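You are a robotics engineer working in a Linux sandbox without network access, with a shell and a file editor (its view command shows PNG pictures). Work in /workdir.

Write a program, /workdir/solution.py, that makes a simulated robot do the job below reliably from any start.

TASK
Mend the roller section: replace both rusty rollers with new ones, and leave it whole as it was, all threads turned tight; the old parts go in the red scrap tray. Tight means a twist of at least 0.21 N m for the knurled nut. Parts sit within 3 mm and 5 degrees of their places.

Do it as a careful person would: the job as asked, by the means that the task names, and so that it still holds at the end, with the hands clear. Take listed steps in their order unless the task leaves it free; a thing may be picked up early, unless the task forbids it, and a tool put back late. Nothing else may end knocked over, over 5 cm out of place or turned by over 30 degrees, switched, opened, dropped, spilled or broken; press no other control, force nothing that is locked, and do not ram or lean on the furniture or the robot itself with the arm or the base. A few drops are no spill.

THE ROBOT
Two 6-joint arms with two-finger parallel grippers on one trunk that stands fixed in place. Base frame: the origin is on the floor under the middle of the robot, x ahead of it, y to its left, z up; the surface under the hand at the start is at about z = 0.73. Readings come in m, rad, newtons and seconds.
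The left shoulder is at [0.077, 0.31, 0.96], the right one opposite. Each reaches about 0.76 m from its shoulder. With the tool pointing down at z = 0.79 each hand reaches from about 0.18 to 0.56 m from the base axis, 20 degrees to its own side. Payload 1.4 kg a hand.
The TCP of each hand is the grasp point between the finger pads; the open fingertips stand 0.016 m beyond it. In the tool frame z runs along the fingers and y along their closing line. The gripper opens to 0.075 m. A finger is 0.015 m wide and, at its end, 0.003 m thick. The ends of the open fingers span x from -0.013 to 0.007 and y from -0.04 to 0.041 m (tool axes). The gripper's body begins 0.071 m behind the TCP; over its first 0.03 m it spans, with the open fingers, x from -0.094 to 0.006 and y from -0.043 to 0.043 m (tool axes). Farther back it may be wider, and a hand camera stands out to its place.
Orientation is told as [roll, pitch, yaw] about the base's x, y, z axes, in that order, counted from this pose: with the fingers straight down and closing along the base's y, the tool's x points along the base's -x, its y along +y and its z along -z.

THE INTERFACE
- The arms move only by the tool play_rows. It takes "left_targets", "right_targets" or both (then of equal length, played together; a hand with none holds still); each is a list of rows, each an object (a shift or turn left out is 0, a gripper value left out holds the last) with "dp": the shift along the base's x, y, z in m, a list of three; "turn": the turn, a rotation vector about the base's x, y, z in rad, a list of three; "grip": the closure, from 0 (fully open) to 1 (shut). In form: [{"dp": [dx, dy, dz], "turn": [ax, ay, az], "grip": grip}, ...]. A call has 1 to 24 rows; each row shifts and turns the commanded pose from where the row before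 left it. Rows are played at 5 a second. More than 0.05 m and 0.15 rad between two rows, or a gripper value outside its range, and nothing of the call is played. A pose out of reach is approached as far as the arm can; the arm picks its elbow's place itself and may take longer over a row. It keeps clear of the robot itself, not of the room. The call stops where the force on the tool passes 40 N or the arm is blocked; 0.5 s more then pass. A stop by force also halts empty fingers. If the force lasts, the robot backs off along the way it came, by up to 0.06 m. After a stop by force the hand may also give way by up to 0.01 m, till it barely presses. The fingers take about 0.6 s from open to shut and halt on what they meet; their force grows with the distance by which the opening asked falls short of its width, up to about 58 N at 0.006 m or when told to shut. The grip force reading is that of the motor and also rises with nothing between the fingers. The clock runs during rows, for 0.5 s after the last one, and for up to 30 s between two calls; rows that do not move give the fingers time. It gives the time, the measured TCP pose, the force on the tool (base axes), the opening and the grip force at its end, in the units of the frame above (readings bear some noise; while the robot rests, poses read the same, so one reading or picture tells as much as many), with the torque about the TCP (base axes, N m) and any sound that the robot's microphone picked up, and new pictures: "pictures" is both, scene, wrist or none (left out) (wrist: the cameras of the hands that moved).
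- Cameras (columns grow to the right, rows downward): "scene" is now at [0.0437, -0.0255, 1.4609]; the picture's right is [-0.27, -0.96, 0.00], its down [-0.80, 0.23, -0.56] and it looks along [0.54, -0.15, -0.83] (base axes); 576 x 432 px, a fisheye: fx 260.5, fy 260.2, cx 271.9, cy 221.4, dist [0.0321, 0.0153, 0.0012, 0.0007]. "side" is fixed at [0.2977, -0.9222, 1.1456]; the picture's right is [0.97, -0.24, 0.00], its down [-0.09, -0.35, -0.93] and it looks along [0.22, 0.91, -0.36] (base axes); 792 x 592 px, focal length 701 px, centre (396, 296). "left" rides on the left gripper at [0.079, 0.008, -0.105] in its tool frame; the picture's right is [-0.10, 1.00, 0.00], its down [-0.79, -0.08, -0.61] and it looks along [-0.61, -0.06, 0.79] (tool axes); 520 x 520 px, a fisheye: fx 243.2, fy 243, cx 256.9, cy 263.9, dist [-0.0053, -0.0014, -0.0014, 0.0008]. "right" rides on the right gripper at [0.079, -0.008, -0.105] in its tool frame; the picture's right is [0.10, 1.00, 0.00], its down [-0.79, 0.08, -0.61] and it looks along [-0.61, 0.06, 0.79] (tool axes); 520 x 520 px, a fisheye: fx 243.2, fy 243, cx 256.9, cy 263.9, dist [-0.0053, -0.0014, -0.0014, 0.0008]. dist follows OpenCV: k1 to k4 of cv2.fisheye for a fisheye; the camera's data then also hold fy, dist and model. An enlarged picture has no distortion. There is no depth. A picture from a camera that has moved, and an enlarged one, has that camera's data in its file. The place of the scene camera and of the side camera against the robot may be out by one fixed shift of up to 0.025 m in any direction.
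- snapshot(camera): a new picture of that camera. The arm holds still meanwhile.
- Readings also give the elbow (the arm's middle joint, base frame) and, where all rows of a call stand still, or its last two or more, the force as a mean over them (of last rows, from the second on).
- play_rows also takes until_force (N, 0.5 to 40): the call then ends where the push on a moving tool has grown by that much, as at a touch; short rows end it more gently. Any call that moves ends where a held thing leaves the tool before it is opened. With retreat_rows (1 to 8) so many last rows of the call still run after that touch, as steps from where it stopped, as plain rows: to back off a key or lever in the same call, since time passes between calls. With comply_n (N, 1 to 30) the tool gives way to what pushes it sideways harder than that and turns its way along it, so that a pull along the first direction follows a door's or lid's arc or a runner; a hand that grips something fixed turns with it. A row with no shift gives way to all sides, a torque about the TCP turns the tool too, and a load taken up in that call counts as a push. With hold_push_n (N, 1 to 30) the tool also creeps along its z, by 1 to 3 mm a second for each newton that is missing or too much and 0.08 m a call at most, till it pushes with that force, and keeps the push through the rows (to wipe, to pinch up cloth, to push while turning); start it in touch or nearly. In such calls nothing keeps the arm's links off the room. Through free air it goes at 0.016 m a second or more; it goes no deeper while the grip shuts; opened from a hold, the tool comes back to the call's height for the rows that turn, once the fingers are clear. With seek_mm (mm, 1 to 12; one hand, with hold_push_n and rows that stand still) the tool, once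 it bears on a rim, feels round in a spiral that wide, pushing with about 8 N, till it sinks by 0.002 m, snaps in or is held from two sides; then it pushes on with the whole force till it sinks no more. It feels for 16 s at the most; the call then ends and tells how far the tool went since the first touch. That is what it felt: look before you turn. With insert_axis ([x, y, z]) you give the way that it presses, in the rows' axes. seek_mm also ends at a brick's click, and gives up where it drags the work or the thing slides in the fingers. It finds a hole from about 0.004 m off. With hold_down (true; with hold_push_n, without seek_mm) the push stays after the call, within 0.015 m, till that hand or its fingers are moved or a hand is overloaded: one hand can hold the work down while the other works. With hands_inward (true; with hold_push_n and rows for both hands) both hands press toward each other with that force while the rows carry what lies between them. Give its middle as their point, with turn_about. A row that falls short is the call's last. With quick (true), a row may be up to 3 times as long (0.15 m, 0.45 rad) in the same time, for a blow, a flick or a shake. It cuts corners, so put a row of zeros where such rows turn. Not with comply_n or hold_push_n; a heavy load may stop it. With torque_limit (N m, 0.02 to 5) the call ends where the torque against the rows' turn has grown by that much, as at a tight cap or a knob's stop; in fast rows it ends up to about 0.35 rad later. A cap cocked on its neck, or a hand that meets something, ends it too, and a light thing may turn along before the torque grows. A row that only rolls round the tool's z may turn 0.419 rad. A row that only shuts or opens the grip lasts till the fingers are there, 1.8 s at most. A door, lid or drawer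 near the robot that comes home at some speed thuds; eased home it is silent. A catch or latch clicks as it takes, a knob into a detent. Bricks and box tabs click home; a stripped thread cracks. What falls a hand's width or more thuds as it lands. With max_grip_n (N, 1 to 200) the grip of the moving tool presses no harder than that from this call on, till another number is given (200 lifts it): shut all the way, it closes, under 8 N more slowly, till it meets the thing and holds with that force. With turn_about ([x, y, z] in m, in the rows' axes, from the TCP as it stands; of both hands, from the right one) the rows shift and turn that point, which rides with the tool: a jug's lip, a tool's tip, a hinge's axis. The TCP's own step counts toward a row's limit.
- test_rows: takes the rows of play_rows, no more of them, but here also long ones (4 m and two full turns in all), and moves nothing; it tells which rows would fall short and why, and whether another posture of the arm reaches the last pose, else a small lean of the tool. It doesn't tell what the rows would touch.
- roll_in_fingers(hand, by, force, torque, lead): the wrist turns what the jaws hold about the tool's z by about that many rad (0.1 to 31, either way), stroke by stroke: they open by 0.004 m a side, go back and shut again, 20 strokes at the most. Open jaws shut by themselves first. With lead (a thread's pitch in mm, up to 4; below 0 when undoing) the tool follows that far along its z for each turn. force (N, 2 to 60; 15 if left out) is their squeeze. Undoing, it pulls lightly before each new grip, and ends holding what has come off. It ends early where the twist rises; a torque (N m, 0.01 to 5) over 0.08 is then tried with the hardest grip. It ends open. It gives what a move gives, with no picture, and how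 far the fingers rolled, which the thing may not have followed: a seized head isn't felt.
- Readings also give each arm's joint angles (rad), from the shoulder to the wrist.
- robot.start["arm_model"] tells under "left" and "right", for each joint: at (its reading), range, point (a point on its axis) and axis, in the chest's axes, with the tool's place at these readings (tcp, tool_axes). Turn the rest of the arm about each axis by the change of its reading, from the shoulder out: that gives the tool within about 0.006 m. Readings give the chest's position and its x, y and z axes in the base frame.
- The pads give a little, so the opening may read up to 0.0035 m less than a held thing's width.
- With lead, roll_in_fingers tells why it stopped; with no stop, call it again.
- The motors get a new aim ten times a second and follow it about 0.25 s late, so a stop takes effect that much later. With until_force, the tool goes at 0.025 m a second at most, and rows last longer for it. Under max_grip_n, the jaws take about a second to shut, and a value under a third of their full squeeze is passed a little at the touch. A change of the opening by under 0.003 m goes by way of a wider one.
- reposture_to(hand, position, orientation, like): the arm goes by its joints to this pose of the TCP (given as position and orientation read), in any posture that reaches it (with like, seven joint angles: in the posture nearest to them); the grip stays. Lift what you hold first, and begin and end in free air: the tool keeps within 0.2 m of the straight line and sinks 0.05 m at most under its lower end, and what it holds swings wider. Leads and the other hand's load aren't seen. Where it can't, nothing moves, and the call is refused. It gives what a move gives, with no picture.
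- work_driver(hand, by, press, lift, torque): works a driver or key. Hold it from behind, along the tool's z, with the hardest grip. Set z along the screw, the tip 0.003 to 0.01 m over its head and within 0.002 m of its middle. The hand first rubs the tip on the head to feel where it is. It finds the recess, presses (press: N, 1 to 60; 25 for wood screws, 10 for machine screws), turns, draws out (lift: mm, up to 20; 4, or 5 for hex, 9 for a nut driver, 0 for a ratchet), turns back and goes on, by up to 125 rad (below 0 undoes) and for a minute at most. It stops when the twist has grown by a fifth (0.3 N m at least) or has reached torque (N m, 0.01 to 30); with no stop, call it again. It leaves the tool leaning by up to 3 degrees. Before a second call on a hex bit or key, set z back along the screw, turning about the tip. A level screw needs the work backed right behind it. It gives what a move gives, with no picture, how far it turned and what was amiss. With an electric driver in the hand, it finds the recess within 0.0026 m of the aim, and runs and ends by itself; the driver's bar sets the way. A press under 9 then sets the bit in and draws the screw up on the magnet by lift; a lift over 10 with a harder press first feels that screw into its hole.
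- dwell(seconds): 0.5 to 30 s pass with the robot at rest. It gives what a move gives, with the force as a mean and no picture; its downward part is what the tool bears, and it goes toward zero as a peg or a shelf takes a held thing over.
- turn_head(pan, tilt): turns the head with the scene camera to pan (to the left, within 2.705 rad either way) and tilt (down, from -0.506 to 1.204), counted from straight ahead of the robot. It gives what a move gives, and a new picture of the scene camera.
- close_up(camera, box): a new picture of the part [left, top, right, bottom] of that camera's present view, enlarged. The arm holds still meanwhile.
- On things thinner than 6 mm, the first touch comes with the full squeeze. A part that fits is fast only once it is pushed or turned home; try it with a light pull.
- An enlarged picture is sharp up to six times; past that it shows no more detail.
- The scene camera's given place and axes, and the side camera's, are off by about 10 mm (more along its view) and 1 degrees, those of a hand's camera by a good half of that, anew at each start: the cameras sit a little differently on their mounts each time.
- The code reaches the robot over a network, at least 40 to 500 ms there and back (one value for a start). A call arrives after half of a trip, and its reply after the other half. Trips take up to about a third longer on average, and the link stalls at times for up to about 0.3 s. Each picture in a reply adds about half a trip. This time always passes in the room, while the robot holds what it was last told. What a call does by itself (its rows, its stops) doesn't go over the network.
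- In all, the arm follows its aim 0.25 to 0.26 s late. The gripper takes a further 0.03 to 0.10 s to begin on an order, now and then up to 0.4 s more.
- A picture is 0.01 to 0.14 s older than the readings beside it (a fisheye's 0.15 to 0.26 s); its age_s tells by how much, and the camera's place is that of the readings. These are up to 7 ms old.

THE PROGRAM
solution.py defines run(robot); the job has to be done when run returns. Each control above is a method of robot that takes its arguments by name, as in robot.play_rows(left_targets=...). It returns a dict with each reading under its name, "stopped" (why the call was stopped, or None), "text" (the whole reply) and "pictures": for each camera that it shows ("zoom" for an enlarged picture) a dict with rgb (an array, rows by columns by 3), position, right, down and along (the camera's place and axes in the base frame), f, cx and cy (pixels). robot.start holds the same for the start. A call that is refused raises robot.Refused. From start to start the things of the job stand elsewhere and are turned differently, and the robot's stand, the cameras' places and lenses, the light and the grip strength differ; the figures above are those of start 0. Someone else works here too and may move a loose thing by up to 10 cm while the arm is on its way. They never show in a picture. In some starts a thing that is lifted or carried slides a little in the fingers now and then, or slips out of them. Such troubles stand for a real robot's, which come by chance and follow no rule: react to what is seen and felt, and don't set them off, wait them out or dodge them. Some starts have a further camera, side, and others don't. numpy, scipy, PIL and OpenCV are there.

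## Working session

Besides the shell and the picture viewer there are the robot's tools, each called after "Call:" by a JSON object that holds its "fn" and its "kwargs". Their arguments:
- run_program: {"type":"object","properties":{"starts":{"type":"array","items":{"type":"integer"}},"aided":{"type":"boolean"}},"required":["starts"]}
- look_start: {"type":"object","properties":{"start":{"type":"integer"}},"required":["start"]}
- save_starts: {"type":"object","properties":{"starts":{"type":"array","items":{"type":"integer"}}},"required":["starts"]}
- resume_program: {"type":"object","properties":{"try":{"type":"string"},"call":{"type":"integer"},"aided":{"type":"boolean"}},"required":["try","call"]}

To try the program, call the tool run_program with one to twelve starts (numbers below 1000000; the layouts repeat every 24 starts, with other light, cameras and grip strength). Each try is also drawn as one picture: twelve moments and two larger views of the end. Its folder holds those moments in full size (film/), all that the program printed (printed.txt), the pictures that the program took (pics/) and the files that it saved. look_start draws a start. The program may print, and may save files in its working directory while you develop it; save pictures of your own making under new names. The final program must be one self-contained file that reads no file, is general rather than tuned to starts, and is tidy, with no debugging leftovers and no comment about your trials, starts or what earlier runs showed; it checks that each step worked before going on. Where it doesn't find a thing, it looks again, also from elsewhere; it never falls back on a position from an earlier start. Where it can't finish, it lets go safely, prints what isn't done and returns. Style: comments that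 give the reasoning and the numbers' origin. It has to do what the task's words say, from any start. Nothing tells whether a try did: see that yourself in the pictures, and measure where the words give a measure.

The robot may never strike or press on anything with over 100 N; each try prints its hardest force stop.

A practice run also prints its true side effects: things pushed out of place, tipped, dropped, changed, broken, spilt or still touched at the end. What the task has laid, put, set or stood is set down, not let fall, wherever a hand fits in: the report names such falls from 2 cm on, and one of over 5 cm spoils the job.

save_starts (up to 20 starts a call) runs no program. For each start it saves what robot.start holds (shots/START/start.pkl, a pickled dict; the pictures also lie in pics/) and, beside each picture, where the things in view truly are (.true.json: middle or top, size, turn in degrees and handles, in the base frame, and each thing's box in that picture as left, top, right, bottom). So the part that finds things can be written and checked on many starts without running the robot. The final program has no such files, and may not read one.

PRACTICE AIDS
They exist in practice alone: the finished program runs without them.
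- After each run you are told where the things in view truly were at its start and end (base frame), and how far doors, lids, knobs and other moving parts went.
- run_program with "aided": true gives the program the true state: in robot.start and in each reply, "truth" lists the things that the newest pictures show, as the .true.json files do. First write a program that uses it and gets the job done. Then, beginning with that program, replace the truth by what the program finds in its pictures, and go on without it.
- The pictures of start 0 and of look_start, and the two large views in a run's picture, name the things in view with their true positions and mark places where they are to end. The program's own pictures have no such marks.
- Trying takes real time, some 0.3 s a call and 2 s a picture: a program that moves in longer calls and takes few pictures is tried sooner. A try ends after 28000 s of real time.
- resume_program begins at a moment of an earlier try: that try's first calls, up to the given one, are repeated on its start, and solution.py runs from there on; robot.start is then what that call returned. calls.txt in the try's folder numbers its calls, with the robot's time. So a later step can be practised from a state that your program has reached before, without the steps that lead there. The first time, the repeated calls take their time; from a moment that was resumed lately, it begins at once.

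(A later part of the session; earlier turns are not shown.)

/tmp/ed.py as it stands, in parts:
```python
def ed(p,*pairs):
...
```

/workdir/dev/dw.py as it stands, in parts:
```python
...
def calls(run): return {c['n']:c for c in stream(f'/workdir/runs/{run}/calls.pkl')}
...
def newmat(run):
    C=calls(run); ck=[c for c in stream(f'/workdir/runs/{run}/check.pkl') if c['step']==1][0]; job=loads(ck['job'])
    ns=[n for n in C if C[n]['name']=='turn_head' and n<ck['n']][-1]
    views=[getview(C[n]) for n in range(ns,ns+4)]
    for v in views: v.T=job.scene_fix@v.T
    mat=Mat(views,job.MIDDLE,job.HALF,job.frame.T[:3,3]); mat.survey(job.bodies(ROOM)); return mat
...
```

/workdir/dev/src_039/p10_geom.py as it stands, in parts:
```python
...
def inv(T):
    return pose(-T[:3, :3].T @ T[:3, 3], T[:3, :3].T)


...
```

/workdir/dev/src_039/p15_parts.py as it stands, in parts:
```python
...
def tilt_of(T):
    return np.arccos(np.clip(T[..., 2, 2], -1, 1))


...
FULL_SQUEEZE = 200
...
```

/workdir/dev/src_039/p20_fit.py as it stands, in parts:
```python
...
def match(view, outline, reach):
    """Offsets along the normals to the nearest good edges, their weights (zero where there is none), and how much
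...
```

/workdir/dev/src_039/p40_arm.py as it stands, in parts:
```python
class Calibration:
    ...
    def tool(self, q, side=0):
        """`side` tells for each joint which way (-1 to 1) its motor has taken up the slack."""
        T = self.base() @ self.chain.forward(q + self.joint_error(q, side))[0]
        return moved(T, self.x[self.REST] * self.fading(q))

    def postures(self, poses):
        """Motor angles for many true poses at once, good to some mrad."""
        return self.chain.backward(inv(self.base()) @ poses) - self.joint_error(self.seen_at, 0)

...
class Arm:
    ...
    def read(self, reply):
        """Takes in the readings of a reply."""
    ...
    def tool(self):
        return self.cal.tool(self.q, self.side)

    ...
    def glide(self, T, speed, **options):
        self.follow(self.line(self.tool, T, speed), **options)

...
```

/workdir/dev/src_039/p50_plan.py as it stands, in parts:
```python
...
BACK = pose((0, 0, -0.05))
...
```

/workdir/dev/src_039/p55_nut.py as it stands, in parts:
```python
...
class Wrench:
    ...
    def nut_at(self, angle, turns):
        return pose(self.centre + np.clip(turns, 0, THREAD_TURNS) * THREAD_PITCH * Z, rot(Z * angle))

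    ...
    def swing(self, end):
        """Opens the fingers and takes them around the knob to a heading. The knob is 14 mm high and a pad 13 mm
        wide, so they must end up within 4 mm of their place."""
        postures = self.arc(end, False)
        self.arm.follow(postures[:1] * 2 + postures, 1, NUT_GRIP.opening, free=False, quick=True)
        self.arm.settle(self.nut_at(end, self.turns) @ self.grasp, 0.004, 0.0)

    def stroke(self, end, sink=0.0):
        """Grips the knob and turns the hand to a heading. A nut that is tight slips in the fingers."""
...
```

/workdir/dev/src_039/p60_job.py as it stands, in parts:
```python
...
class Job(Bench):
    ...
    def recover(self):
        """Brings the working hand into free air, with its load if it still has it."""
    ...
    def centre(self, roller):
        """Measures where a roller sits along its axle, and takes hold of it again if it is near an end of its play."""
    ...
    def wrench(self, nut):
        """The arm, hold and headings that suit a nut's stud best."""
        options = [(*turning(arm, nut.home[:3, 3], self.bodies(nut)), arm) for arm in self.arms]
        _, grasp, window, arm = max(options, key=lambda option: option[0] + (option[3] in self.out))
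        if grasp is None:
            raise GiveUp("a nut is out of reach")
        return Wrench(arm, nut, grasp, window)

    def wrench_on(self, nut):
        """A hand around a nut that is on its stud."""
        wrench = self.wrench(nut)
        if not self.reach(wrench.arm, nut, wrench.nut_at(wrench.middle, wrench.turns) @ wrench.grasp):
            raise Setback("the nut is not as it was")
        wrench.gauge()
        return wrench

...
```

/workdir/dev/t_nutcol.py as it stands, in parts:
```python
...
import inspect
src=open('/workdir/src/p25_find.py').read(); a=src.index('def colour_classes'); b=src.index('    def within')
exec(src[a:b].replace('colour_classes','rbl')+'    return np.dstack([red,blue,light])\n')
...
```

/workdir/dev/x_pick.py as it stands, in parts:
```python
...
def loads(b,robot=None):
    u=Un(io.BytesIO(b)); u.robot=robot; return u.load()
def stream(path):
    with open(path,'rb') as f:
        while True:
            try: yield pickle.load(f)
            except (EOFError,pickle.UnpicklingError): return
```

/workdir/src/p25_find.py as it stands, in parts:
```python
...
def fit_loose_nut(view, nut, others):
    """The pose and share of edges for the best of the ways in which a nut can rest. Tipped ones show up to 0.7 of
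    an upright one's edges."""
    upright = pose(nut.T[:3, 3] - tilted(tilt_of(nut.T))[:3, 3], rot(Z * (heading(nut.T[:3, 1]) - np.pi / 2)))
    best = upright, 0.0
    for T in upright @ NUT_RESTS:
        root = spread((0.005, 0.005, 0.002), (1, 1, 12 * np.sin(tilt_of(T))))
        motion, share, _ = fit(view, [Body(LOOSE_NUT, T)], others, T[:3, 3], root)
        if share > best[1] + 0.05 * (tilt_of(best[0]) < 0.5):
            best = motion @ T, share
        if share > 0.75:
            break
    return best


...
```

View /workdir/tmp/o.png

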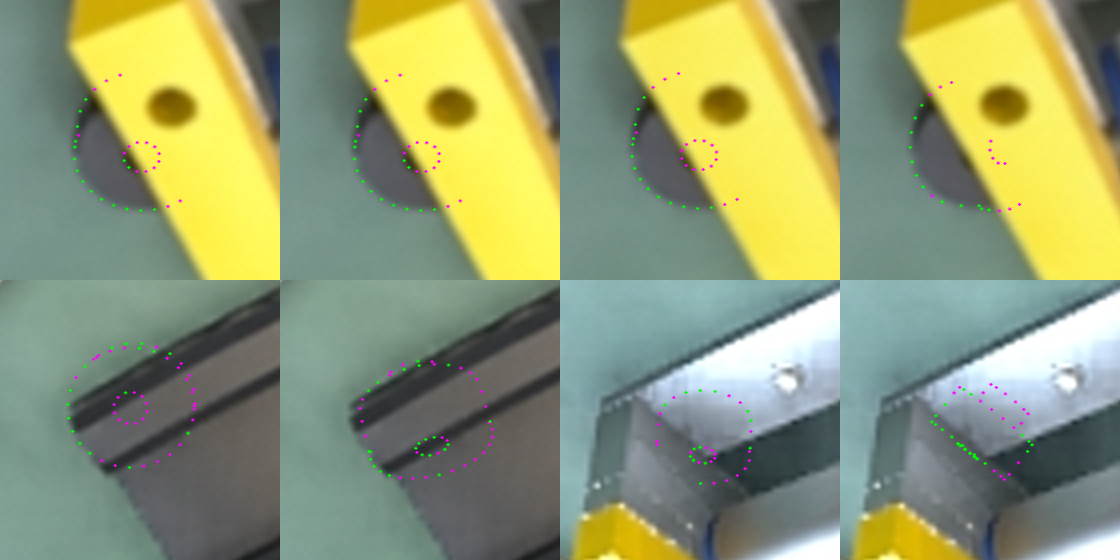

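```bash
cd /workdir && python3 - <<'E'
exec(open('/workdir/dev/ed.py').read())
ed('src/p25_find.py',
"""Tipped ones show up to 0.7 of
    an upright one's edges.\"\"\"""","""Tipped ones show up to 0.7 of
    an upright one's edges, and a dark corner of something else shows up to half of those of some tipped one.\"\"\"""",
"""        if share > best[1] + 0.05 * (tilt_of(best[0]) < 0.5):""",
"""        if share > max(best[1] + 0.05 * (tilt_of(best[0]) < 0.5), 0.55 * (tilt_of(T) > 0.5)):""")
E
cat dev/x_tail.py | cut -c1-220 | tail -75; grep -n "^def turning" -A34 src/p50_plan.py; sed -n 150,260p src/p40_arm.py
```

```text
@hook(Wrench,'comes_off')
def _(f,s):
    z=s.arm.tool[2,3]; g=s.arm.glide; zs=[]
    def spy(*a,**k): g(*a,**k); zs.append((round((s.arm.tool[2,3]-z)*1e3,1),s.arm.reply[s.arm.name+'_contact_force'][2]))
    s.arm.glide=spy
    try: r=f(s)
    finally: del s.arm.glide
    P('  pull',r,*['%.1f mm %.0f N;'%q for q in zs]); return r
def run(robot):
    r=Spy(robot); first=0; S.truth=robot.start.get('truth',[])
    cfg=json.load(open('/workdir/dev/cfg.json'))
    if robot.start.get('time',1)==0 and 'arm_model' in robot.start and not cfg.get('resume') and not cfg.get('state'): job=Job(r)
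    elif cfg.get('state'):
        run_,n,what=cfg['state']; job=loads([s for s in stream(f'/workdir/runs/{run_}/states.pkl') if s['n']==n and s['what']==what][-1]['job'],r); S.n=n; first=99
        S.F=[c for c in stream(f'/workdir/runs/{run_}/check.pkl')][-1]['F']; job.mat=loads(open(f'/workdir/runs/{run_}/mat.pkl','rb').read())
        for a in job.arms:
            if not hasattr(a,'sent'):
                a.sent=a.chain.forward(a.chain.at)[0]; a.lead=np.array([-1,1])[:,None]*np.array([0.0055,0.022,0.013,0.014,0.014,0.01])
                for c in stream(f'/workdir/runs/{run_}/calls.pkl'):
                    if c['n']<=n and c['name']=='play_rows':
                        for x in c['args'].get(a.name+'_targets',[]): a.sent=moved(a.sent,np.r_[x['dp'],x['turn']].round(4))
    else:
        run_,first=cfg['resume']; c=[c for c in stream(f'/workdir/runs/{run_}/check.pkl') if c['step']==first][0]
        job=loads(c['job'],r); S.n,S.t,S.F=c['n'],c['t'],c['F']
        if job.mat is None and first>0: job.mat=loads(open(f'/workdir/runs/{run_}/mat.pkl','rb').read())
    S.job=job; CK=open('check.pkl','wb')
    try:
        for i,(task,*step) in enumerate(job.steps()):
            if i<first: continue
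            if i>=cfg.get('until',99): break
            if job.mat and not os.path.exists('mat.pkl'):
                v,job.mat.views=job.mat.views,None; open('mat.pkl','wb').write(dumps(job.mat,False)); job.mat.views=v
            pickle.dump(dict(step=i,n=S.n,t=S.t,F=S.F,job=dumps(job)),CK); CK.flush()
            S.tag=task; P('STEP',i,step[0].__name__,*[a.kind.name for a in step[1:] if isinstance(a,Thing)],'cpu %.0f'%(time.process_time()-S.cpu))
            job.attempt(*step)
        if 'extra' in _G: extra(job)
        P('DONE')
    except GiveUp as e: P('GIVEUP',task,e); print('GIVEUP',task,e); job.abandon()
    except Exception: P(traceback.format_exc()); print('EXC')
def DAB(arm,thing,aim,drift,landed,height,ledge):
    k=(1e3,1e3,57.3); P('   dab %.0f'%(ledge*1e3),'aim',(aim*k).round(1),'drift',(drift*k).round(1),'at',(landed*k).round(1),'h %.1f'%(height*1e3),'tilt %.1f'%np.degrees(thing.T[2,0]),'F',arm.reply[arm.name+'_contact_for
@hook(Job,'jiggle')
def _(f,s,arm,T):
    P(' JIGGLE from',inF(arm.held.T)); g=arm.glide; ys=[]
    def spy(*a,**k): g(*a,**k); ys.append(mm(between(T,arm.tool))[[0,2]].round(0).tolist())
    arm.glide=spy
    try: f(s,arm,T)
    finally: del arm.glide
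    P('  ',*ys)
@hook(Job,'rake')
def _(f,s,t):
    c,a,A,B=raking(s.arms,t,s.mat,s.bodies(t))
    P(' RAKE',t.kind.name,inF(t.T),'cost %.1f'%c,'pitch %.0f'%np.degrees(np.arcsin(A[:3,2]@t.T[:3,0])),terr(t))
    g=Arm.glide; zs=[]; W=inv(pose(t.T[:3,3],rot(Z*heading((B-A)[:3,3]))))
    def spy(a,*x,**k): g(a,*x,**k); zs.append('%s F%s'%((apply(W@a.tool,(-0.003,0,0.016))*1e3).round(1)[::2],np.round(a.reply[a.name+'_contact_force'])))
    Arm.glide=spy
    try: f(s,t)
    finally: Arm.glide=g; P('   ',*zs)
_wl=work_loose
def work_loose(arm):
    g=Arm.glide; o=[]; A=arm.tool; low=apply(A,[(x,0,0.016) for x in FINGER[0,1:3]])[:,2].min()-arm.held.T[2,3]
    def spy(a,*x,**k): g(a,*x,**k); d=mm(between(A,a.tool)); o.append('%.0f:%.0f'%(-k['push'],d[2]))
    Arm.glide=spy
    try: _wl(arm)
    finally: Arm.glide=g; P(' LOOSE sq',arm.squeeze,'low %.1f'%(low*1e3),'w %.1f'%(arm.width*1e3),*o)
_ca=centre_axle
def centre_axle(arm,seat):
    g=Arm.glide; o=['%.1f'%(1e3*(arm.held.T[:3,3]-seat[:3,3])@S.job.frame.T[:3,0])]
    def spy(a,*x,**k): g(a,*x,**k); o.append('%.1f'%(1e3*(arm.held.T[:3,3]-seat[:3,3])@S.job.frame.T[:3,0]))
    Arm.glide=spy
    try: _ca(arm,seat)
    finally: Arm.glide=g; P(' CENTRE seat',inF(seat)[:2],*o)
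@hook(Bench,'end_float')
def _(f,s,view,t):
    r=f(s,view,t); T=t.T; t.T=t.home; P(' FLOAT %.1f'%(r*1e3),'home',terr(t)); t.T=T; return r
153:def turning(arm, centre, obstacles):
154-    """The best way for this arm to turn a nut on its stud: a merit, the hold, and the run of headings (rad). A run
155-    must span 40 degrees, and one of over half a turn is no better than that."""
156-    headings = heading(centre - arm.chain.base) + np.radians(np.arange(-150, 151, 5))
157-    nuts = np.array([pose(centre, rot(Z * a)) for a in headings])
158-    best = -np.inf, None, None
159-    for grasp, cost in zip(NUT_GRIP.holds, NUT_GRIP.costs):
160-        ways = nuts @ grasp, raised(nuts @ grasp, 0.024)
161-        awkward = reach_cost(arm, *ways) + crowding(NUT_GRIP.widths, obstacles, *ways)
162-        for first, last in np.flatnonzero(np.diff(np.r_[0, awkward < 3.5, 0])).reshape(-1, 2):
163-            merit = min(last - first - 1, 36) / 8 - cost - 2 * np.median(awkward[first:last])
164-            if last - first > 8 and merit > best[0]:
165-                best = merit, grasp, (headings[first], headings[last - 1])
166-    return best
167-
168-
169-def vantage(arm, point, swing, obstacles):
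170-    """A tool pose from which the hand's camera looks at a point, turned by `swing` against the line from the
171-    shoulder; the nearest that is easy to reach."""
172-    toward = heading(point - arm.chain.base)
173-    poses, costs = [], []
174-    for back in np.arange(0, 0.5, 0.04):
175-        for height in (0.15, 0.19, 0.23):
176-            for lean in (0.0, 0.35):
177-                for share in (1.0, 0.5):
178-                    place = point * (1, 1, 0) - back * rot(Z * toward) @ X + (TABLE_Z + height) * Z
179-                    poses.append(pose(place, tool_axes(toward + share * swing, lean)))
180-                    # The camera looks 37 degrees ahead of the fingers; the best view lies just beyond them.
181-                    seen = unit(apply(inv(poses[-1] @ arm.cal.mount), point))
182-                    costs.append(6 * back + 8 * height + 2 * (1 - share) + 3 * np.sum((seen[:2] - (0, -0.1)) ** 2))
183-    poses = np.array(poses)
184-    cost = costs + reach_cost(arm, poses) + 30 * crowding([FULL_OPENING], obstacles, poses)
185-    return poses[cost.argmin()] if np.isfinite(cost.min()) else None
186-
187-
        JW = J.T * np.array([1, 1, 1, 0.04, 0.04, 0.04])
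        off = between(near, pose(reply[self.name + "_position"], axes))
        self.arrive(angles + np.linalg.solve(JW @ J + 0.001 * np.eye(6), JW @ off), self.q, self.side)
        self.width = reply[self.name + "_grip_width"]

    def arrive(self, q, start, side):
        """The motors are at q, where they went straight from `start` with their slack taken up to `side`."""
        self.q, self.side = q, np.clip(side + (q - start) / 0.003, -1, 1)
        if self.held:
            self.held.T = self.tool @ self.grasp

    @property
    def tool(self):
        return self.cal.tool(self.q, self.side)

    @property
    def posture(self):
        """Where the links are, as motor angles with the slack centred; an aim there keeps the arm as it is."""
        return self.q - np.abs(self.cal.x[Calibration.SLACK]) * self.side

    def body(self):
        return Body(hand_solids(self.width), self.tool)

    def carry(self, thing):
        """From now on this thing, or none, moves with the hand."""
        self.held = thing
        self.grasp = None if thing is None else inv(self.tool) @ thing.T
        self.cal.load = 0.0 if thing is None else thing.kind.grip.weight

    def play(self, aims, width, quick):
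        """Sends joint aims, one for each row, as steps of the tool's pose. The robot takes rows to four decimals,
        so it is the rounded steps that are added up to know its commanded pose."""
        if self.sent is None:
            self.resume()
        # A row may be 0.05 m and 0.15 rad long, a quick one three times that.
        rows, longest = [], np.array([0.049, 0.148]) * (3 if quick else 1)
        for aim in aims:
            T = self.chain.forward(aim)[0]
            parts = 1 + int((np.linalg.norm(between(self.sent, T).reshape(2, 3), axis=1) / longest).max())
            for left in range(parts, 0, -1):
                step = (between(self.sent, T) / left).round(4)
                self.sent = moved(self.sent, step)
                rows.append({"dp": step[:3].tolist(), "turn": step[3:].tolist()})
                if width is not None:
                    rows[-1]["grip"] = float(1 - width / FULL_OPENING)
        # A call takes 24 rows. The arm stops between calls, so a long way is cut early rather than near its end.
        for end in range(len(rows), 0, -24)[::-1]:
            targets = {self.name + "_targets": rows[max(0, end - 24):end]}
            self.read(self.robot.play_rows(**targets, quick=quick, max_grip_n=self.squeeze))
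            if self.reply["stopped"] or any("out of reach" in key for key in self.reply):
                self.sent = None
                raise Setback(self.reply["stopped"] or f"the {self.name} arm fell short")

    def resume(self):
        """After rows were cut short, sets the commanded pose anew to where the arm is."""
        self.rest()
        q = np.clip(self.q + self.sag(self.q), *self.chain.limits)
        T, like = self.chain.forward(q)[0], np.zeros(7)
        like[self.chain.used] = q
        position, angles = T[:3, 3].round(4), Rotation.from_matrix(T[:3, :3] @ DOWN).as_euler("xyz").round(4)
        self.read(self.robot.reposture_to(hand=self.name, position=position.tolist(), orientation=angles.tolist(),
                                          like=like.tolist()))
        self.sent = pose(position, Rotation.from_euler("xyz", angles).as_matrix() @ DOWN)

    def rest(self):
        """Waits for steady readings; they swing for a moment when the hand strains against something fixed."""
        for _ in range(4):
            before = self.tool
            self.read(self.robot.dwell(seconds=0.5))
            if miss(before, self.tool, 0.03) < 0.001:
                break

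    def sag(self, q, push=0.0):
        """What the aims need to bear the load, less a downward push (N) that the tool is to give."""
        return (self.cal.load - push) * self.chain.forward(q)[1][2] / self.STIFFNESS

    def follow(self, postures, rest=3, width=None, free=True, push=0.0, quick=False):
        """Drags the links through postures, one for each row, and rests for some rows. In free air, how far the
        joints that moved to the last then trail their aims corrects their dead bands."""
        slack = np.abs(self.cal.x[Calibration.SLACK])
        aims, way = [], np.zeros(6)
        start, turned_at, side = self.q, self.q, self.side
        mark = before = self.posture
        postures = eased([before] + postures)
        for q in postures + postures[-1:] * rest:
            moving = np.abs(q - mark) > self.STILL
            turns = moving & (np.sign(q - mark) == -way)
            turned_at, side = np.where(turns, mark + slack * way, turned_at), np.where(turns, way, side)
            way, mark = np.where(moving, np.sign(q - mark), way), np.where(moving, q, mark)
            low, high = self.lead + self.BAND_GROWTH * np.abs(self.cal.gravity(q))
            lead = (low + high) / 2 + way * (high - low) / 2
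            aim = q + self.sag(q, push) + lead + way * slack + self.LATE * (q - before) / 0.2
            aims.append(np.clip(aim, *self.chain.limits))
            before = q
        self.play(aims, width, quick)
        self.arrive(self.q, turned_at, side)
        if free and rest > 2:
            off = aims[-1] - self.q - self.sag(self.q) - lead
            slid = (np.abs(postures[-1] - ([start] + postures)[-4:][0]) > 0.008) & (way != 0)
            self.lead[(way > 0).astype(int), np.arange(6)] += 0.3 * slid * np.clip(off, -0.01, 0.01)

    def line(self, A, B, speed):
        """Postures on the straight way from pose A to pose B, one for each row of 0.2 s."""
        twist = between(A, B)
        count = 1 + int(max(np.linalg.norm(twist[:3]) / (0.2 * speed), np.linalg.norm(twist[3:]) / 0.1))
        return [self.cal.angles(moved(A, twist * (i + 1) / count)) for i in range(count)]

    def glide(self, T, speed, **options):
        self.follow(self.line(self.tool, T, speed), **options)

    def run_up(self, q):
```

```bash
cd /workdir && cat > tmp/r4.py <<'E'
exec(open('/workdir/dev/dw.py').read())
C=calls('036_start323')
for n in list(range(100,112))+list(range(141,149))+[168,169,170,205,206]:
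    r=C[n]['r']; kw=C[n].get('kw',{})
    print(n,C[n]['name'][:5],len(kw.get('right_targets',[])),np.degrees(r['right_joint angles']).round(1),'w%.1f'%(r['right_grip_width']*1e3),r['right_contact_force'],np.array(r['right_position'])*1e3)
E
python3 tmp/r4.py
```

```text
100 play_ 0 [ 27.6  69.2   0.   32.3  73.7 116.7  67.1] w51.7 [1.8, 0.3, 1.9] [540.5 -92.2 822.5]
101 play_ 0 [ 27.3  70.1   0.   32.2  74.1 116.5  66.8] w51.7 [-1.5, -0.1, 3.2] [537.7 -96.  814.9]
102 play_ 0 [ 27.5  72.1   0.   29.4  73.7 115.5  66.8] w27.3 [3.1, 1.9, -3.2] [543.3 -88.4 809.7]
103 play_ 0 [ 18.2  69.7   0.   35.9  71.9  64.5 -66.2] w27.1 [5.8, 1.3, 0.3] [ 536.3 -106.6  801.9]
104 play_ 0 [ 18.6  67.8   0.   36.6  69.9  64.2 -66.2] w51.9 [6.3, 1.2, 0.0] [544.1 -98.5 815. ]
105 play_ 0 [ 27.8  69.1   0.   32.5  73.8 116.6  67.2] w51.9 [2.2, 0.3, 2.0] [538.5 -91.3 821.9]
106 play_ 0 [ 27.5  68.5   0.   34.9  72.6 116.5  67. ] w51.9 [-0.1, 0.4, 1.0] [536.5 -94.6 816.7]
107 play_ 0 [ 18.1  69.6   0.   35.2  72.3  64.6 -66. ] w26.7 [8.4, 2.7, 3.5] [ 537.5 -106.5  805.6]
108 play_ 0 [ 18.6  67.5   0.   37.3  69.5  64.5 -66.2] w52.3 [7.4, 1.8, 0.2] [544.1 -99.7 815. ]
109 play_ 0 [ 27.7  70.2   0.   31.5  74.7 116.7  67.3] w52.3 [2.6, 0.7, 1.0] [537.2 -92.7 817.3]
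110 play_ 0 [ 27.6  67.9   0.   31.9  74.5 118.7  66.9] w0.1 [4.3, 2.6, 6.4] [543.4 -96.6 836.7]
111 play_ 0 [ 18.4  68.3   0.   34.2  72.6  64.5 -67.2] w0.1 [1.0, 1.8, 1.4] [ 543.5 -102.2  821. ]
141 play_ 0 [ 18.4  67.9   0.   35.   71.7  64.2 -66. ] w52.6 [4.4, 1.1, 0.0] [ 543.5 -100.8  821.3]
142 play_ 0 [ 27.6  68.7   0.   32.9  73.8 116.7  67.2] w52.6 [1.8, 1.8, 2.0] [539.2 -93.1 823.9]
143 play_ 0 [ 27.4  67.7   0.   35.7  72.5 116.7  66.9] w52.6 [4.6, 2.6, -0.6] [536.4 -96.6 820.6]
144 play_ 0 [ 18.4  70.7   0.   34.5  74.7  64.8 -67. ] w28.0 [2.6, 2.1, 0.4] [ 528.3 -108.4  799. ]
145 play_ 0 [ 18.4  69.7   0.   33.6  73.3  64.3 -67. ] w51.7 [7.4, 2.3, -0.8] [ 539.4 -102.9  812. ]
146 play_ 0 [ 27.7  69.5   0.   32.6  74.5 116.7  67.2] w51.7 [-0.4, -0.4, -0.5] [535.2 -93.8 818.2]
147 play_ 0 [ 27.7  67.7   0.   31.7  75.4 118.8  66.8] w0.0 [3.6, 2.6, 6.9] [541.8 -98.3 839.7]
148 play_ 0 [ 18.3  67.5   0.   34.7  72.4  64.2 -67.4] w0.0 [2.8, 1.1, 0.7] [ 544.3 -102.2  825.8]
168 play_ 0 [ 18.3  70.1   0.   33.9  73.   64.5 -66.9] w52.2 [7.0, 1.8, -1.3] [ 539.  -104.2  807.3]
169 play_ 0 [ 27.6  68.6   0.   33.1  74.2 116.7  67.2] w52.2 [-1.8, -1.0, 0.5] [536.5 -93.8 823.9]
170 play_ 0 [22.8 48.1  0.  70.5 37.  90.3 -0.7] w0.2 [-5.9, -1.5, -1.4] [ 539.5 -100.1  835. ]
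205 play_ 0 [ 27.6  69.1   0.   31.9  74.8 116.7  67. ] w51.4 [-1.5, -1.8, -0.1] [537.6 -93.8 825. ]
206 play_ 0 [22.9 48.7  0.  69.6 36.1 90.5 -0.5] w0.0 [-3.8, -0.6, -0.4] [546.1 -96.7 835.7]
```

```bash
cd /workdir && grep -n "hook(Wrench,'stroke')" -A5 dev/x_tail.py | cut -c1-260; grep -n "^NUT_GRIP" -B4 -A6 src/p17_grip.py; grep -n "^def hold" -A8 src/p17_grip.py; grep -n "^def reach_cost" -A22 src/p50_plan.py; sed -n 260,306p src/p40_arm.py; cat > dev/e17.py <<'E'

def extra(job):
    nut=job.things[7]
    for name,sq,trim,deep in (('base',FULL_SQUEEZE,0,0),('sq25',25,0,0),('trim',FULL_SQUEEZE,0.26,0),('deep',FULL_SQUEEZE,0,0.0025)):
        out=[]; w=None
        for way in [1]*(7 if name=='base' else 5)+[-1]*5:
            try:
                if w is None:
                    w=job.wrench_on(nut); w.first+=trim; w.last-=trim; w.centre[2]-=deep
                a=w.arm; a.squeeze=sq
                if way<0 and w.turns<0.5: continue
                w.swing(w.first if way>0 else w.last); w.stroke(w.last if way>0 else w.first)
                d=(a.tool@inv(w.grasp))[:3,3]-w.nut.T[:3,3]
                out.append('%+d w%.1f d%.0f'%(way,a.width*1e3,np.linalg.norm(d)*1e3))
            except Setback as e:
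                out.append('%+d LOST'%way); job.recover(); w=None
        if w: w.swing(w.middle); w.arm.glide(w.arm.tool@BACK,0.06)
        print(name,' | '.join(out))
E
dev/mk.sh '{"until":7}' dev/e17.py
```

```text
81:@hook(Wrench,'stroke')
82-def _(f,s,*a,**k):
83-    r=f(s,*a,**k); n=s.arm.name; rp=s.arm.reply
84-    P('  stroke','%.2f'%s.turns,'w %.1f'%(s.arm.width*1e3),'G',rp[n+'_gripper_force'],'Tz',rp[n+'_torque'][2],'F',rp[n+'_contact_force'],'at',(((s.arm.tool@inv(s.grasp))[:3,3]-s.nut.home[:3,3])*1e3).round(1)); return r
85-@hook(Setback,'__init__')
86-def _(f,s,*a):
31-
32-# An upright hold in the middle is the surest; a leaning one, or one off the middle, only adds reach. The ledges'
33-# heights and plays follow from the sizes above: the stud's tip in a nut's or a bar's hole, a roller's caps between
34-# the rails, and its axle in the slots.
35:NUT_GRIP = Grip(nut_solids(),
36-                holds=[(hold(lean, 0.007), (lean / 30) ** 2) for lean in (0, 10, 20, 28, 35, 42, 47)],
37-                alike=[(turned(Z * a), 0) for a in np.radians(np.arange(0, 360, 15))],
38-                size=0.03, opening=0.052, weight=0.4, lift=0.016, slide=((0.003, 0, 0.002), (0, 3, 0)),
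39-                balls=[(0, 0, 0, 0.016)],
40-                ledges=[(0.0045, 0, (0.0011, 0.0011, 1), 0)])
41-# A nut that has tipped over is taken across its knob too, from whichever side is up.
3:def hold(pitch, reach, offset=0.0, yaw=0.0):
4-    """The tool in a thing's axes. The fingertips pass the thing's x axis by `reach` at `offset` from its middle,
5-    and the tool leans along that axis by `pitch` (degrees)."""
6-    # The pad's middle lies 3 mm beside the tool's axis.
7-    return pose(offset * X, tool_axes(*np.radians([yaw, pitch]))) @ pose((0.003, 0, reach - FINGER[0, 0]))
8-
9-
10-class Grip:
11-    """How a sort of thing is held: its `holds` and the turns that leave it `alike`, each with a cost, its `size`
23:def reach_cost(arm, *ways):
24-    """How near the joints come to their ends in any of these like arrays of tool poses; infinite if too near."""
25-    room = np.min([arm.chain.room(arm.cal.postures(way.reshape(-1, 4, 4))) for way in ways], 0)
26-    # The margin leaves room for the dead bands and for a change of the calibration.
27-    return np.where(room.min(1) > 0.05, 3 * np.exp(-room / 0.15).sum(1), np.inf).reshape(ways[0].shape[:-2])
28-
29-
30-def crowding(widths, obstacles, *ways):
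31-    """How near the hand comes to the obstacles, at any of some openings, in any of these like arrays of tool poses.
32-    The gripper's body and the camera need more room than the fingers, since an error in angle moves them more."""
33-    balls = np.unique(np.vstack([hand_balls(width) for width in widths]), axis=0)
34-    cost = 0
35-    for some, need in ((balls[balls[:, 2] > -0.07], 0.003), (balls[balls[:, 2] <= -0.07], 0.008)):
36-        gap = np.min([clearance(way.reshape(-1, 4, 4), some, obstacles) for way in ways], 0)
37-        cost += np.where(gap > 0.001, (need / np.maximum(gap, 0.001)) ** 2, np.inf)
38-    return cost.reshape(ways[0].shape[:-2])
39-
40-
41-def strain(arm, poses, grip, obstacles, cost=0.0, batch=900):
42-    """Adds to `cost` how awkward each tool pose is, with the ways into it and out of it. In each row of poses the
43-    most promising are tried against the obstacles, a batch at a time, only until one of them is clear. Poses
44-    like one in which the hand has failed before cost more, so that a new try goes another way."""
45-    for T in arm.shunned:
    def run_up(self, q):
        """A short way down to posture q on which every joint moves enough to slide evenly instead of jumping."""
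        J = self.chain.forward(q)[1]
        back = np.linalg.solve(J.T @ J + 1e-4 * np.eye(6), J.T @ np.r_[0, 0, 0.008, 0, 0, 0])
        back[[0, 4, 5]] = 1e-6 * np.array([1, -np.sign(J[:3, 0] @ J[:3, 4]), 1])
        back = np.sign(back) * np.clip(np.abs(back), (0.009, 0.02, 0.02, 0.02, 0.02, 0.02), 0.05)
        return [q + share * back for share in (1, 1, 1, 2 / 3, 1 / 3, 0)]

    def settle(self, T, within, span, tries=3):
        """Comes down to T again and again until the tool is there."""
        for _ in range(tries):
            if miss(self.tool, T, span) < within:
                break
            self.follow(self.run_up(self.cal.angles(T)))

    def set_width(self, width, rest=2):
        """Moves the fingers while the aim is drawn back to where the arm is, so that nothing springs or presses."""
        self.follow([self.posture], rest, width, free=False)

    def press(self, squeeze):
        """Shuts the fingers with at most this force (N); with a limit they take a second longer."""
        self.squeeze = squeeze
        self.set_width(0.0, 2 if squeeze == FULL_SQUEEZE else 9)

    def look(self):
        """A picture from this hand, placed where the camera is believed to be."""
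        view = View(self.robot.snapshot(camera=self.name)["pictures"][self.name])
        self.place(view)
        return view

    def place(self, view):
        view.T = self.tool @ self.cal.camera_seat()
        if self.held:
            self.held.T = self.tool @ self.grasp

    def learn_mount(self, view):
        """The fingers show where the camera sits against them; False if they were not found."""
        view.T = self.cal.camera_seat()
        tips = np.array([0, 0, 0.005])
        motion, share, _ = fit(view, [Body(hand_solids(self.width), np.eye(4))], [], view.T[:3, 3], spread(0.006, 0.3))
        if share > 0.6:
            H = np.zeros((3, 36))
            H[:, Calibration.MOUNT] = np.hstack([np.eye(3), np.cross(np.eye(3), tips - view.T[:3, 3]).T])
            self.cal.update(H, apply(inv(motion), tips) - tips, np.diag([0.0005, 0.0003, 0.0005]) ** 2)
        self.place(view)
        return share > 0.6

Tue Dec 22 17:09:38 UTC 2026
```

Call:
{"fn": "run_program", "kwargs": {"starts": [323,357], "aided": true}}

```text
start 323: the program ran to its end; ended at 730 s after 188 calls; force stops 0; side effects: none; picture: runs/040_start323/film.png
truly, at the start (base frame, m): steel roller middle [0.379, 0.374, 0.75], turned -77.0 degrees; steel roller middle [0.445, -0.055, 0.774], turned -90.0 degrees; steel roller middle [0.325, 0.117, 0.75], turned -106.0 degrees; steel roller middle [0.445, -0.195, 0.774], turned -90.0 degrees; guide bar middle [0.352, -0.09, 0.789], turned -90.0 degrees; guide bar middle [0.538, -0.09, 0.789], turned -90.0 degrees; knurled nut middle [0.352, -0.09, 0.808], turned -90.0 degrees; knurled nut middle [0.538, -0.09, 0.808], turned -90.0 degrees; rusty roller middle [0.445, 0.015, 0.774], turned -90.0 degrees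; rusty roller middle [0.445, -0.125, 0.774], turned -90.0 degrees; red scrap tray top [0.415, -0.425, 0.733], turned -90.0 degrees; roller cradle middle [0.415, 0.23, 0.74], turned -90.0 degrees; scrap tray middle [0.415, -0.425, 0.752], turned -90.0 degrees
truly, at the end (base frame, m): steel roller middle [0.379, 0.374, 0.75], turned -77.0 degrees; steel roller middle [0.447, -0.055, 0.774], turned -90.0 degrees; steel roller middle [0.325, 0.117, 0.75], turned -106.0 degrees; steel roller middle [0.445, -0.195, 0.774], turned -90.0 degrees; guide bar middle [0.352, -0.09, 0.789], turned -90.0 degrees; guide bar middle [0.538, -0.09, 0.789], turned -90.0 degrees; knurled nut middle [0.352, -0.09, 0.808], turned -90.0 degrees; knurled nut middle [0.538, -0.09, 0.809], turned 98.0 degrees; rusty roller middle [0.445, 0.015, 0.774], turned -90.0 degrees; rusty roller middle [0.445, -0.125, 0.774], turned -90.0 degrees; red scrap tray top [0.415, -0.425, 0.733], turned -90.0 degrees; leaflet middle [0.732, -0.067, 0.863], turned -91.0 degrees; scrap tray middle [0.415, -0.425, 0.752], turned -90.0 degrees; roller cradle middle [0.415, 0.23, 0.74], turned -90.0 degrees; spare reflector middle [0.395, 0.735, 0.739], turned 10.0 degrees; brown mailer right inner wall middle [0.36, 0.861, 0.731], turned to 0.0 degrees (shut 90.0, open 0.0)
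truly, parts that move: brown mailer right inner wall turns from 90 (shut) to 0 (open) degrees: 0 at the start, 0 to 0 on the way, 0 at the end; brown mailer right front ear turns from 90 (shut) to 0 (open) degrees: -0 at the start, -0 to -0 on the way, -0 at the end; brown mailer right wall top turns from 90 (shut) to 0 (open) degrees: 0 at the start, 0 to 0 on the way, 0 at the end
base +1 w28.5 d43 | +1 w26.8 d45 | +1 w28.4 d58 | +1 w28.9 d39 | +1 w28.1 d44 | +1 w27.0 d50 | +1 w28.7 d61 | -1 w27.2 d6 | -1 w26.5 d5 | -1 w26.7 d4 | -1 w27.0 d5 | -1 w27.7 d5
sq25 +1 w28.4 d49 | +1 w28.3 d46 | +1 w29.4 d62 | +1 w27.4 d62 | +1 w29.3 d57 | -1 w28.1 d7 | -1 w27.1 d6 | -1 w27.4 d6 | -1 w27.9 d5 | -1 w29.4 d5
trim +1 w27.7 d4 | +1 w28.5 d4 | +1 w28.7 d4 | +1 w28.8 d3 | +1 w28.6 d4 | -1 w28.7 d3 | -1 w29.2 d2 | -1 w28.7 d2 | -1 w28.4 d3 | -1 w26.9 d2
deep +1 w28.8 d9 | +1 w26.7 d7 | +1 w28.6 d5 | +1 w28.5 d5 | +1 w26.9 d8 | -1 w27.1 d4 | -1 w28.8 d4 | -1 w28.0 d5 | -1 w27.0 d4 | -1 w29.0 d4

start 357: the program ran to its end; ended at 576 s after 134 calls; force stops 0; side effects: none; picture: runs/040_start357/film.png
truly, at the start (base frame, m): steel roller middle [0.237, 0.508, 0.758], turned -52.0 degrees; steel roller middle [0.495, 0.276, 0.774], turned -45.0 degrees; steel roller middle [0.473, 0.465, 0.75], turned -39.0 degrees; steel roller middle [0.594, 0.177, 0.774], turned -45.0 degrees; guide bar middle [0.454, 0.185, 0.789], turned -45.0 degrees; guide bar middle [0.585, 0.317, 0.789], turned -45.0 degrees; knurled nut middle [0.454, 0.185, 0.808], turned -45.0 degrees; knurled nut middle [0.585, 0.317, 0.808], turned -45.0 degrees; rusty roller middle [0.445, 0.325, 0.774], turned -45.0 degrees; rusty roller middle [0.544, 0.226, 0.774], turned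 -45.0 degrees; red scrap tray top [0.735, -0.007, 0.733], turned -45.0 degrees; roller cradle middle [0.259, 0.48, 0.74], turned -52.0 degrees
truly, at the end (base frame, m): steel roller middle [0.237, 0.508, 0.758], turned -52.0 degrees; steel roller middle [0.495, 0.276, 0.774], turned -45.0 degrees; steel roller middle [0.473, 0.465, 0.75], turned -39.0 degrees; steel roller middle [0.594, 0.177, 0.774], turned -45.0 degrees; guide bar middle [0.454, 0.185, 0.789], turned -45.0 degrees; guide bar middle [0.586, 0.316, 0.789], turned -45.0 degrees; knurled nut middle [0.454, 0.185, 0.808], turned -45.0 degrees; knurled nut middle [0.585, 0.317, 0.81], turned -102.0 degrees; rusty roller middle [0.445, 0.325, 0.774], turned -45.0 degrees; rusty roller middle [0.544, 0.226, 0.774], turned -45.0 degrees; red scrap tray top [0.735, -0.007, 0.733], turned -45.0 degrees; leaflet middle [0.756, 0.487, 0.863], turned -45.0 degrees; roller cradle middle [0.259, 0.48, 0.74], turned -52.0 degrees; scrap tray middle [0.735, -0.007, 0.752], turned -45.0 degrees
base +1 w27.0 d1 | +1 w27.4 d1 | +1 w28.4 d1 | +1 w28.5 d1 | +1 w28.8 d1 | +1 w28.0 d1 | +1 w27.2 d2 | -1 w27.0 d1 | -1 w27.3 d1 | -1 w28.1 d0 | -1 w28.5 d1 | -1 w28.7 d1
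sq25 +1 w29.2 d6 | +1 w29.5 d4 | +1 w29.2 d5 | +1 w29.1 d3 | +1 w28.8 d6 | -1 w28.1 d3 | -1 w28.4 d4 | -1 w28.7 d5 | -1 w28.7 d3 | -1 w28.9 d2
trim +1 w28.5 d1 | +1 w27.4 d1 | +1 w28.6 d1 | +1 w27.8 d1 | +1 w28.5 d1 | -1 w28.4 d2 | -1 w27.5 d1 | -1 w28.6 d1 | -1 w27.5 d1 | -1 w28.9 d2
deep +1 w27.7 d2 | +1 w27.1 d1 | +1 w27.4 d2 | +1 w28.1 d2 | +1 w28.6 d1 | -1 w28.4 d1 | -1 w27.7 d1 | -1 w26.8 d1 | -1 w27.5 d2 | -1 w28.0 d2
```

```bash
cd /workdir && grep -E "stroke|turn\[" runs/040_start323/out.txt | cut -c1-130 | sed -n '1,4p;10,11p;24,27p;35,38p'; grep "turn\[" runs/040_start357/out.txt; grep -n "def room" -A8 src/p30_kin.py; grep -n "limits" src/p30_kin.py; grep -n "^def eased" -A14 src/p40_arm.py; cat > tmp/r5.py <<'E'
exec(open('/workdir/dev/dw.py').read())
np.set_printoptions(precision=0)
seen=set()
for run in sorted(glob.glob('/workdir/runs/0[234]*/check.pkl'),reverse=True):
    run=run.split('/')[-2]; k=int(run.split('start')[1])%24
    if k in seen or int(run[:3])<27: continue
    ck=[c for c in stream(f'/workdir/runs/{run}/check.pkl') if c['step'] in (6,7)]
    if not ck: continue
    try:
        job=loads(ck[-1]['job'])
        for a in job.arms: a.shunned=[]
        o=[]
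        for nut in job.things[6:8]:
            w=job.wrench(nut); hs=np.arange(w.first,w.last+0.01,np.radians(5))
            q=w.arm.cal.postures(np.array([w.nut_at(a,0)@w.grasp for a in hs])); rate=np.abs(np.diff(q,axis=0))[:,:5].max(1)/np.radians(5)
            o.append('%s lean %2.0f win %3.0f elbow %3.0f %3.0f rate %.1f %.1f %.1f .. %.1f %.1f %.1f'%(w.arm.name[0],np.degrees(np.arccos(-w.grasp[2,2])),np.degrees(w.last-w.first),*np.degrees(q[[0,-1],2]),*rate[:3],*rate[-3:]))
        print(k,run[-3:],' | '.join(o)); seen.add(k)
    except Exception as e: print(k,run,repr(e))
C=calls('040_start323')
import re
for l in [l for l in open('runs/040_start323/out.txt') if 'stroke' in l][:2]:
    n=int(re.match(r'\[(\d+)',l)[1])
    for m in (n-1,n,n+1): print(m,len(C[m]['args'].get('right_targets',[])),np.degrees(C[m]['r']['right_joint angles']),np.array(C[m]['r']['right_position'])*1e3,C[m]['r']['time'],C[m]['r']['right_grip_width'])
print(np.degrees(job.arms[0].chain.limits))
E
python3 tmp/r5.py
```

```text
[26 89]  turn[r lean28 win125]
[33 131]   stroke 0.35 w 28.5 G 58.1 Tz 0.02 F [4.6, 2.2, -0.2] at [-24.   -9.8 -33.5]
[37 145]   stroke 0.69 w 26.8 G 59.3 Tz 0.0 F [0.9, 1.1, -0.3] at [-25.6  -9.7 -35.2]
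[41 160]   stroke 1.04 w 28.4 G 58.1 Tz -0.06 F [-4.4, -0.6, -2.1] at [-32.3 -13.5 -45. ]
[65 250]   stroke 1.74 w 26.5 G 57.0 Tz 0.04 F [1.6, 1.2, 2.7] at [0.1 4.1 4.3]
[69 267]   stroke 1.40 w 26.7 G 59.0 Tz 0.05 F [2.6, 1.8, 2.6] at [-0.3  4.   0.8]
[122 470]   stroke 0.67 w 29.4 G 21.4 Tz 0.1 F [-0.3, -0.4, 1.2] at [ 0.2  4.6 -0.2]
[127 485]  turn[r lean28 win125]
[134 506]   stroke 0.78 w 27.7 G 57.3 Tz -0.11 F [-6.8, -1.4, 0.3] at [ 3.5  0.9 -0.7]
[136 515]   stroke 1.04 w 28.5 G 58.5 Tz -0.06 F [-5.7, -1.5, -0.8] at [ 3.5  0.2 -0. ]
[152 583]   stroke 0.51 w 26.9 G 59.2 Tz 0.04 F [-6.1, -4.3, -0.3] at [ 0.7  1.4 -1.2]
[154 589]  turn[r lean28 win120]
[160 608]   stroke 0.78 w 28.8 G 58.6 Tz -0.07 F [0.5, -0.9, -0.1] at [-0.4 -3.1 -9.8]
[163 621]   stroke 1.11 w 26.7 G 59.6 Tz -0.11 F [0.1, 0.2, -0.3] at [ 2.  -1.3 -7.4]
[26 90]  turn[l lean20 win140]
[58 248]  turn[l lean20 win140]
[83 362]  turn[l lean20 win140]
[109 463]  turn[l lean20 win140]
57:    def room(self, q):
58-        """How far (rad) each joint is from its nearer end."""
59-        return np.minimum(q - self.limits[0], self.limits[1] - q)
25:        self.limits = self.range.T + np.array([[0.01], [-0.01]])
26:        self.limits[0, 2] = self.straight + 0.15
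59:        return np.minimum(q - self.limits[0], self.limits[1] - q)
105:def eased(path):
106-    """The way through these postures, with rows added where the heavy joints would start or stop so sharply that
107-    they overshoot and stick there. Their step may change by 0.012 rad from row to row."""
108-    steps = np.repeat(np.abs(np.diff(path, axis=0) * (1, 1, 0.5, 0, 0, 0)).max(1), 4)
109-    gone = np.cumsum(steps / 4) - steps / 8
110-    gaps = np.abs(gone[:, None] - np.r_[0, gone, steps.sum() / 4])
111-    speed = np.sqrt(np.min(np.r_[0, steps, 0] ** 2 + 2 * 0.012 * gaps, 1))
112-    time = np.r_[0, np.cumsum(np.maximum(1, steps / (speed + 1e-9)) / 4)]
113-    marks = np.interp(np.linspace(0, time[-1], 1 + round(time[-1]))[1:], time, np.arange(len(time)) / 4)
114-    return list(np.column_stack([np.interp(marks, np.arange(len(path)), joint) for joint in np.transpose(path)]))
115-
116-
117-class Arm:
118-    """One arm, moved in true poses. Each joint follows its aim only once that leads by a dead band, and its link
119-    follows the motor only once the slack is taken up; both are added to the aim in the direction of travel."""
21 357 l lean  0 win 235 elbow  95  96 rate 0.2 0.2 0.2 .. 0.2 0.2 0.2 | l lean 20 win 140 elbow  38  38 rate 0.8 0.6 0.6 .. 0.6 0.7 0.8
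11 323 r lean  0 win 235 elbow 106 105 rate 0.2 0.2 0.2 .. 0.2 0.2 0.2 | r lean 28 win 125 elbow  41  35 rate 1.1 0.9 0.8 .. 0.9 1.1 1.4
10 322 l lean  0 win 235 elbow 122 119 rate 0.2 0.2 0.2 .. 0.2 0.2 0.2 | l lean 10 win 225 elbow  58  58 rate 0.2 0.2 0.2 .. 0.2 0.2 0.2
2 t26 r lean  0 win 235 elbow 101 100 rate 0.2 0.2 0.2 .. 0.2 0.2 0.2 | r lean 28 win 120 elbow  40  39 rate 1.2 0.9 0.8 .. 0.8 0.9 1.2
4 t28 r lean 10 win 225 elbow  82  82 rate 0.2 0.2 0.2 .. 0.2 0.2 0.2 | r lean 42 win  90 elbow  40  41 rate 1.6 1.1 0.9 .. 0.8 1.1 1.5
18 330 r lean 10 win 225 elbow  81  82 rate 0.2 0.2 0.2 .. 0.2 0.2 0.2 | r lean 35 win  90 elbow  39  41 rate 1.3 1.0 0.8 .. 0.7 0.9 1.2
15 327 r lean  0 win 235 elbow 103 105 rate 0.2 0.2 0.2 .. 0.2 0.2 0.2 | r lean 28 win 140 elbow  38  36 rate 1.3 1.0 0.9 .. 0.9 1.1 1.4
14 326 r lean  0 win 235 elbow 122 122 rate 0.2 0.2 0.2 .. 0.2 0.2 0.2 | r lean 10 win 225 elbow  63  62 rate 0.2 0.2 0.2 .. 0.2 0.2 0.2
13 325 r lean  0 win 235 elbow 103 103 rate 0.2 0.2 0.2 .. 0.2 0.2 0.2 | r lean 28 win 130 elbow  40  35 rate 1.2 0.9 0.8 .. 0.9 1.1 1.4
12 324 l lean  0 win 235 elbow  98  97 rate 0.2 0.2 0.2 .. 0.2 0.2 0.2 | l lean 28 win 120 elbow  39  38 rate 1.2 0.9 0.8 .. 0.8 0.9 1.2
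16 256 r lean  0 win 235 elbow  92  95 rate 0.2 0.2 0.3 .. 0.2 0.2 0.2 | r lean 35 win 110 elbow  36  38 rate 1.7 1.2 1.0 .. 0.9 1.1 1.5
9 249 l lean  0 win 235 elbow  96  97 rate 0.2 0.2 0.2 .. 0.2 0.2 0.2 | l lean 28 win 110 elbow  39  38 rate 1.1 0.9 0.7 .. 0.7 0.9 1.1
7 247 r lean  0 win 240 elbow 115 115 rate 0.2 0.2 0.2 .. 0.2 0.2 0.2 | r lean 10 win 225 elbow  53  53 rate 0.2 0.2 0.2 .. 0.2 0.2 0.2
5 245 r lean  0 win 235 elbow 115 114 rate 0.2 0.2 0.2 .. 0.2 0.2 0.2 | r lean 20 win 140 elbow  38  37 rate 0.8 0.6 0.6 .. 0.6 0.7 0.8
3 243 r lean  0 win 235 elbow 101 102 rate 0.2 0.2 0.2 .. 0.2 0.2 0.2 | r lean 28 win 110 elbow  35  37 rate 1.3 1.0 0.8 .. 0.7 0.9 1.2
0 240 r lean 10 win 230 elbow  90  90 rate 0.2 0.2 0.2 .. 0.2 0.2 0.2 | r lean 35 win 110 elbow  35  38 rate 1.7 1.2 1.0 .. 0.9 1.1 1.5
1 121 r lean  0 win 240 elbow 135 136 rate 0.2 0.2 0.2 .. 0.2 0.2 0.2 | r lean 10 win 230 elbow  77  77 rate 0.2 0.2 0.2 .. 0.2 0.2 0.2
6 102 r lean  0 win 235 elbow 114 114 rate 0.2 0.2 0.2 .. 0.2 0.2 0.2 | r lean 20 win 175 elbow  38  40 rate 0.8 0.7 0.7 .. 0.6 0.7 0.7
22 t70 r lean 10 win 225 elbow  82  82 rate 0.2 0.2 0.2 .. 0.2 0.2 0.2 | r lean 35 win  90 elbow  40  37 rate 1.2 0.9 0.7 .. 0.8 1.0 1.4
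23 t71 r lean  0 win 235 elbow 114 115 rate 0.2 0.2 0.2 .. 0.2 0.2 0.2 | r lean 20 win 180 elbow  39  41 rate 0.8 0.7 0.7 .. 0.6 0.7 0.7
8 t56 r lean  0 win 240 elbow 130 129 rate 0.2 0.2 0.2 .. 0.2 0.2 0.2 | r lean 10 win 225 elbow  70  70 rate 0.2 0.2 0.2 .. 0.2 0.2 0.2
32 11 [ 27.  66.   0.  41.  67. 115.  61.] [539. -95. 816.] 125.2 0.0519
33 23 [ 19.  74.   0.  32.  77.  65. -67.] [ 519. -111.  786.] 130.6 0.0285
34 2 [ 19.  71.   0.  32.  74.  64. -67.] [ 541. -101.  804.] 131.7 0.0515
36 10 [ 27.  65.   0.  42.  66. 115.  61.] [538. -95. 816.] 140.0 0.0516
37 23 [ 18.  74.   0.  33.  77.  64. -67.] [ 517. -111.  785.] 145.3 0.0268
38 2 [ 19.  70.   0.  33.  73.  64. -67.] [ 540. -102.  806.] 146.5 0.0519
[[-147.  -87.   22.  -87.    3. -117.]
 [ 172.  117.  174.   87.  177.  117.]]
```

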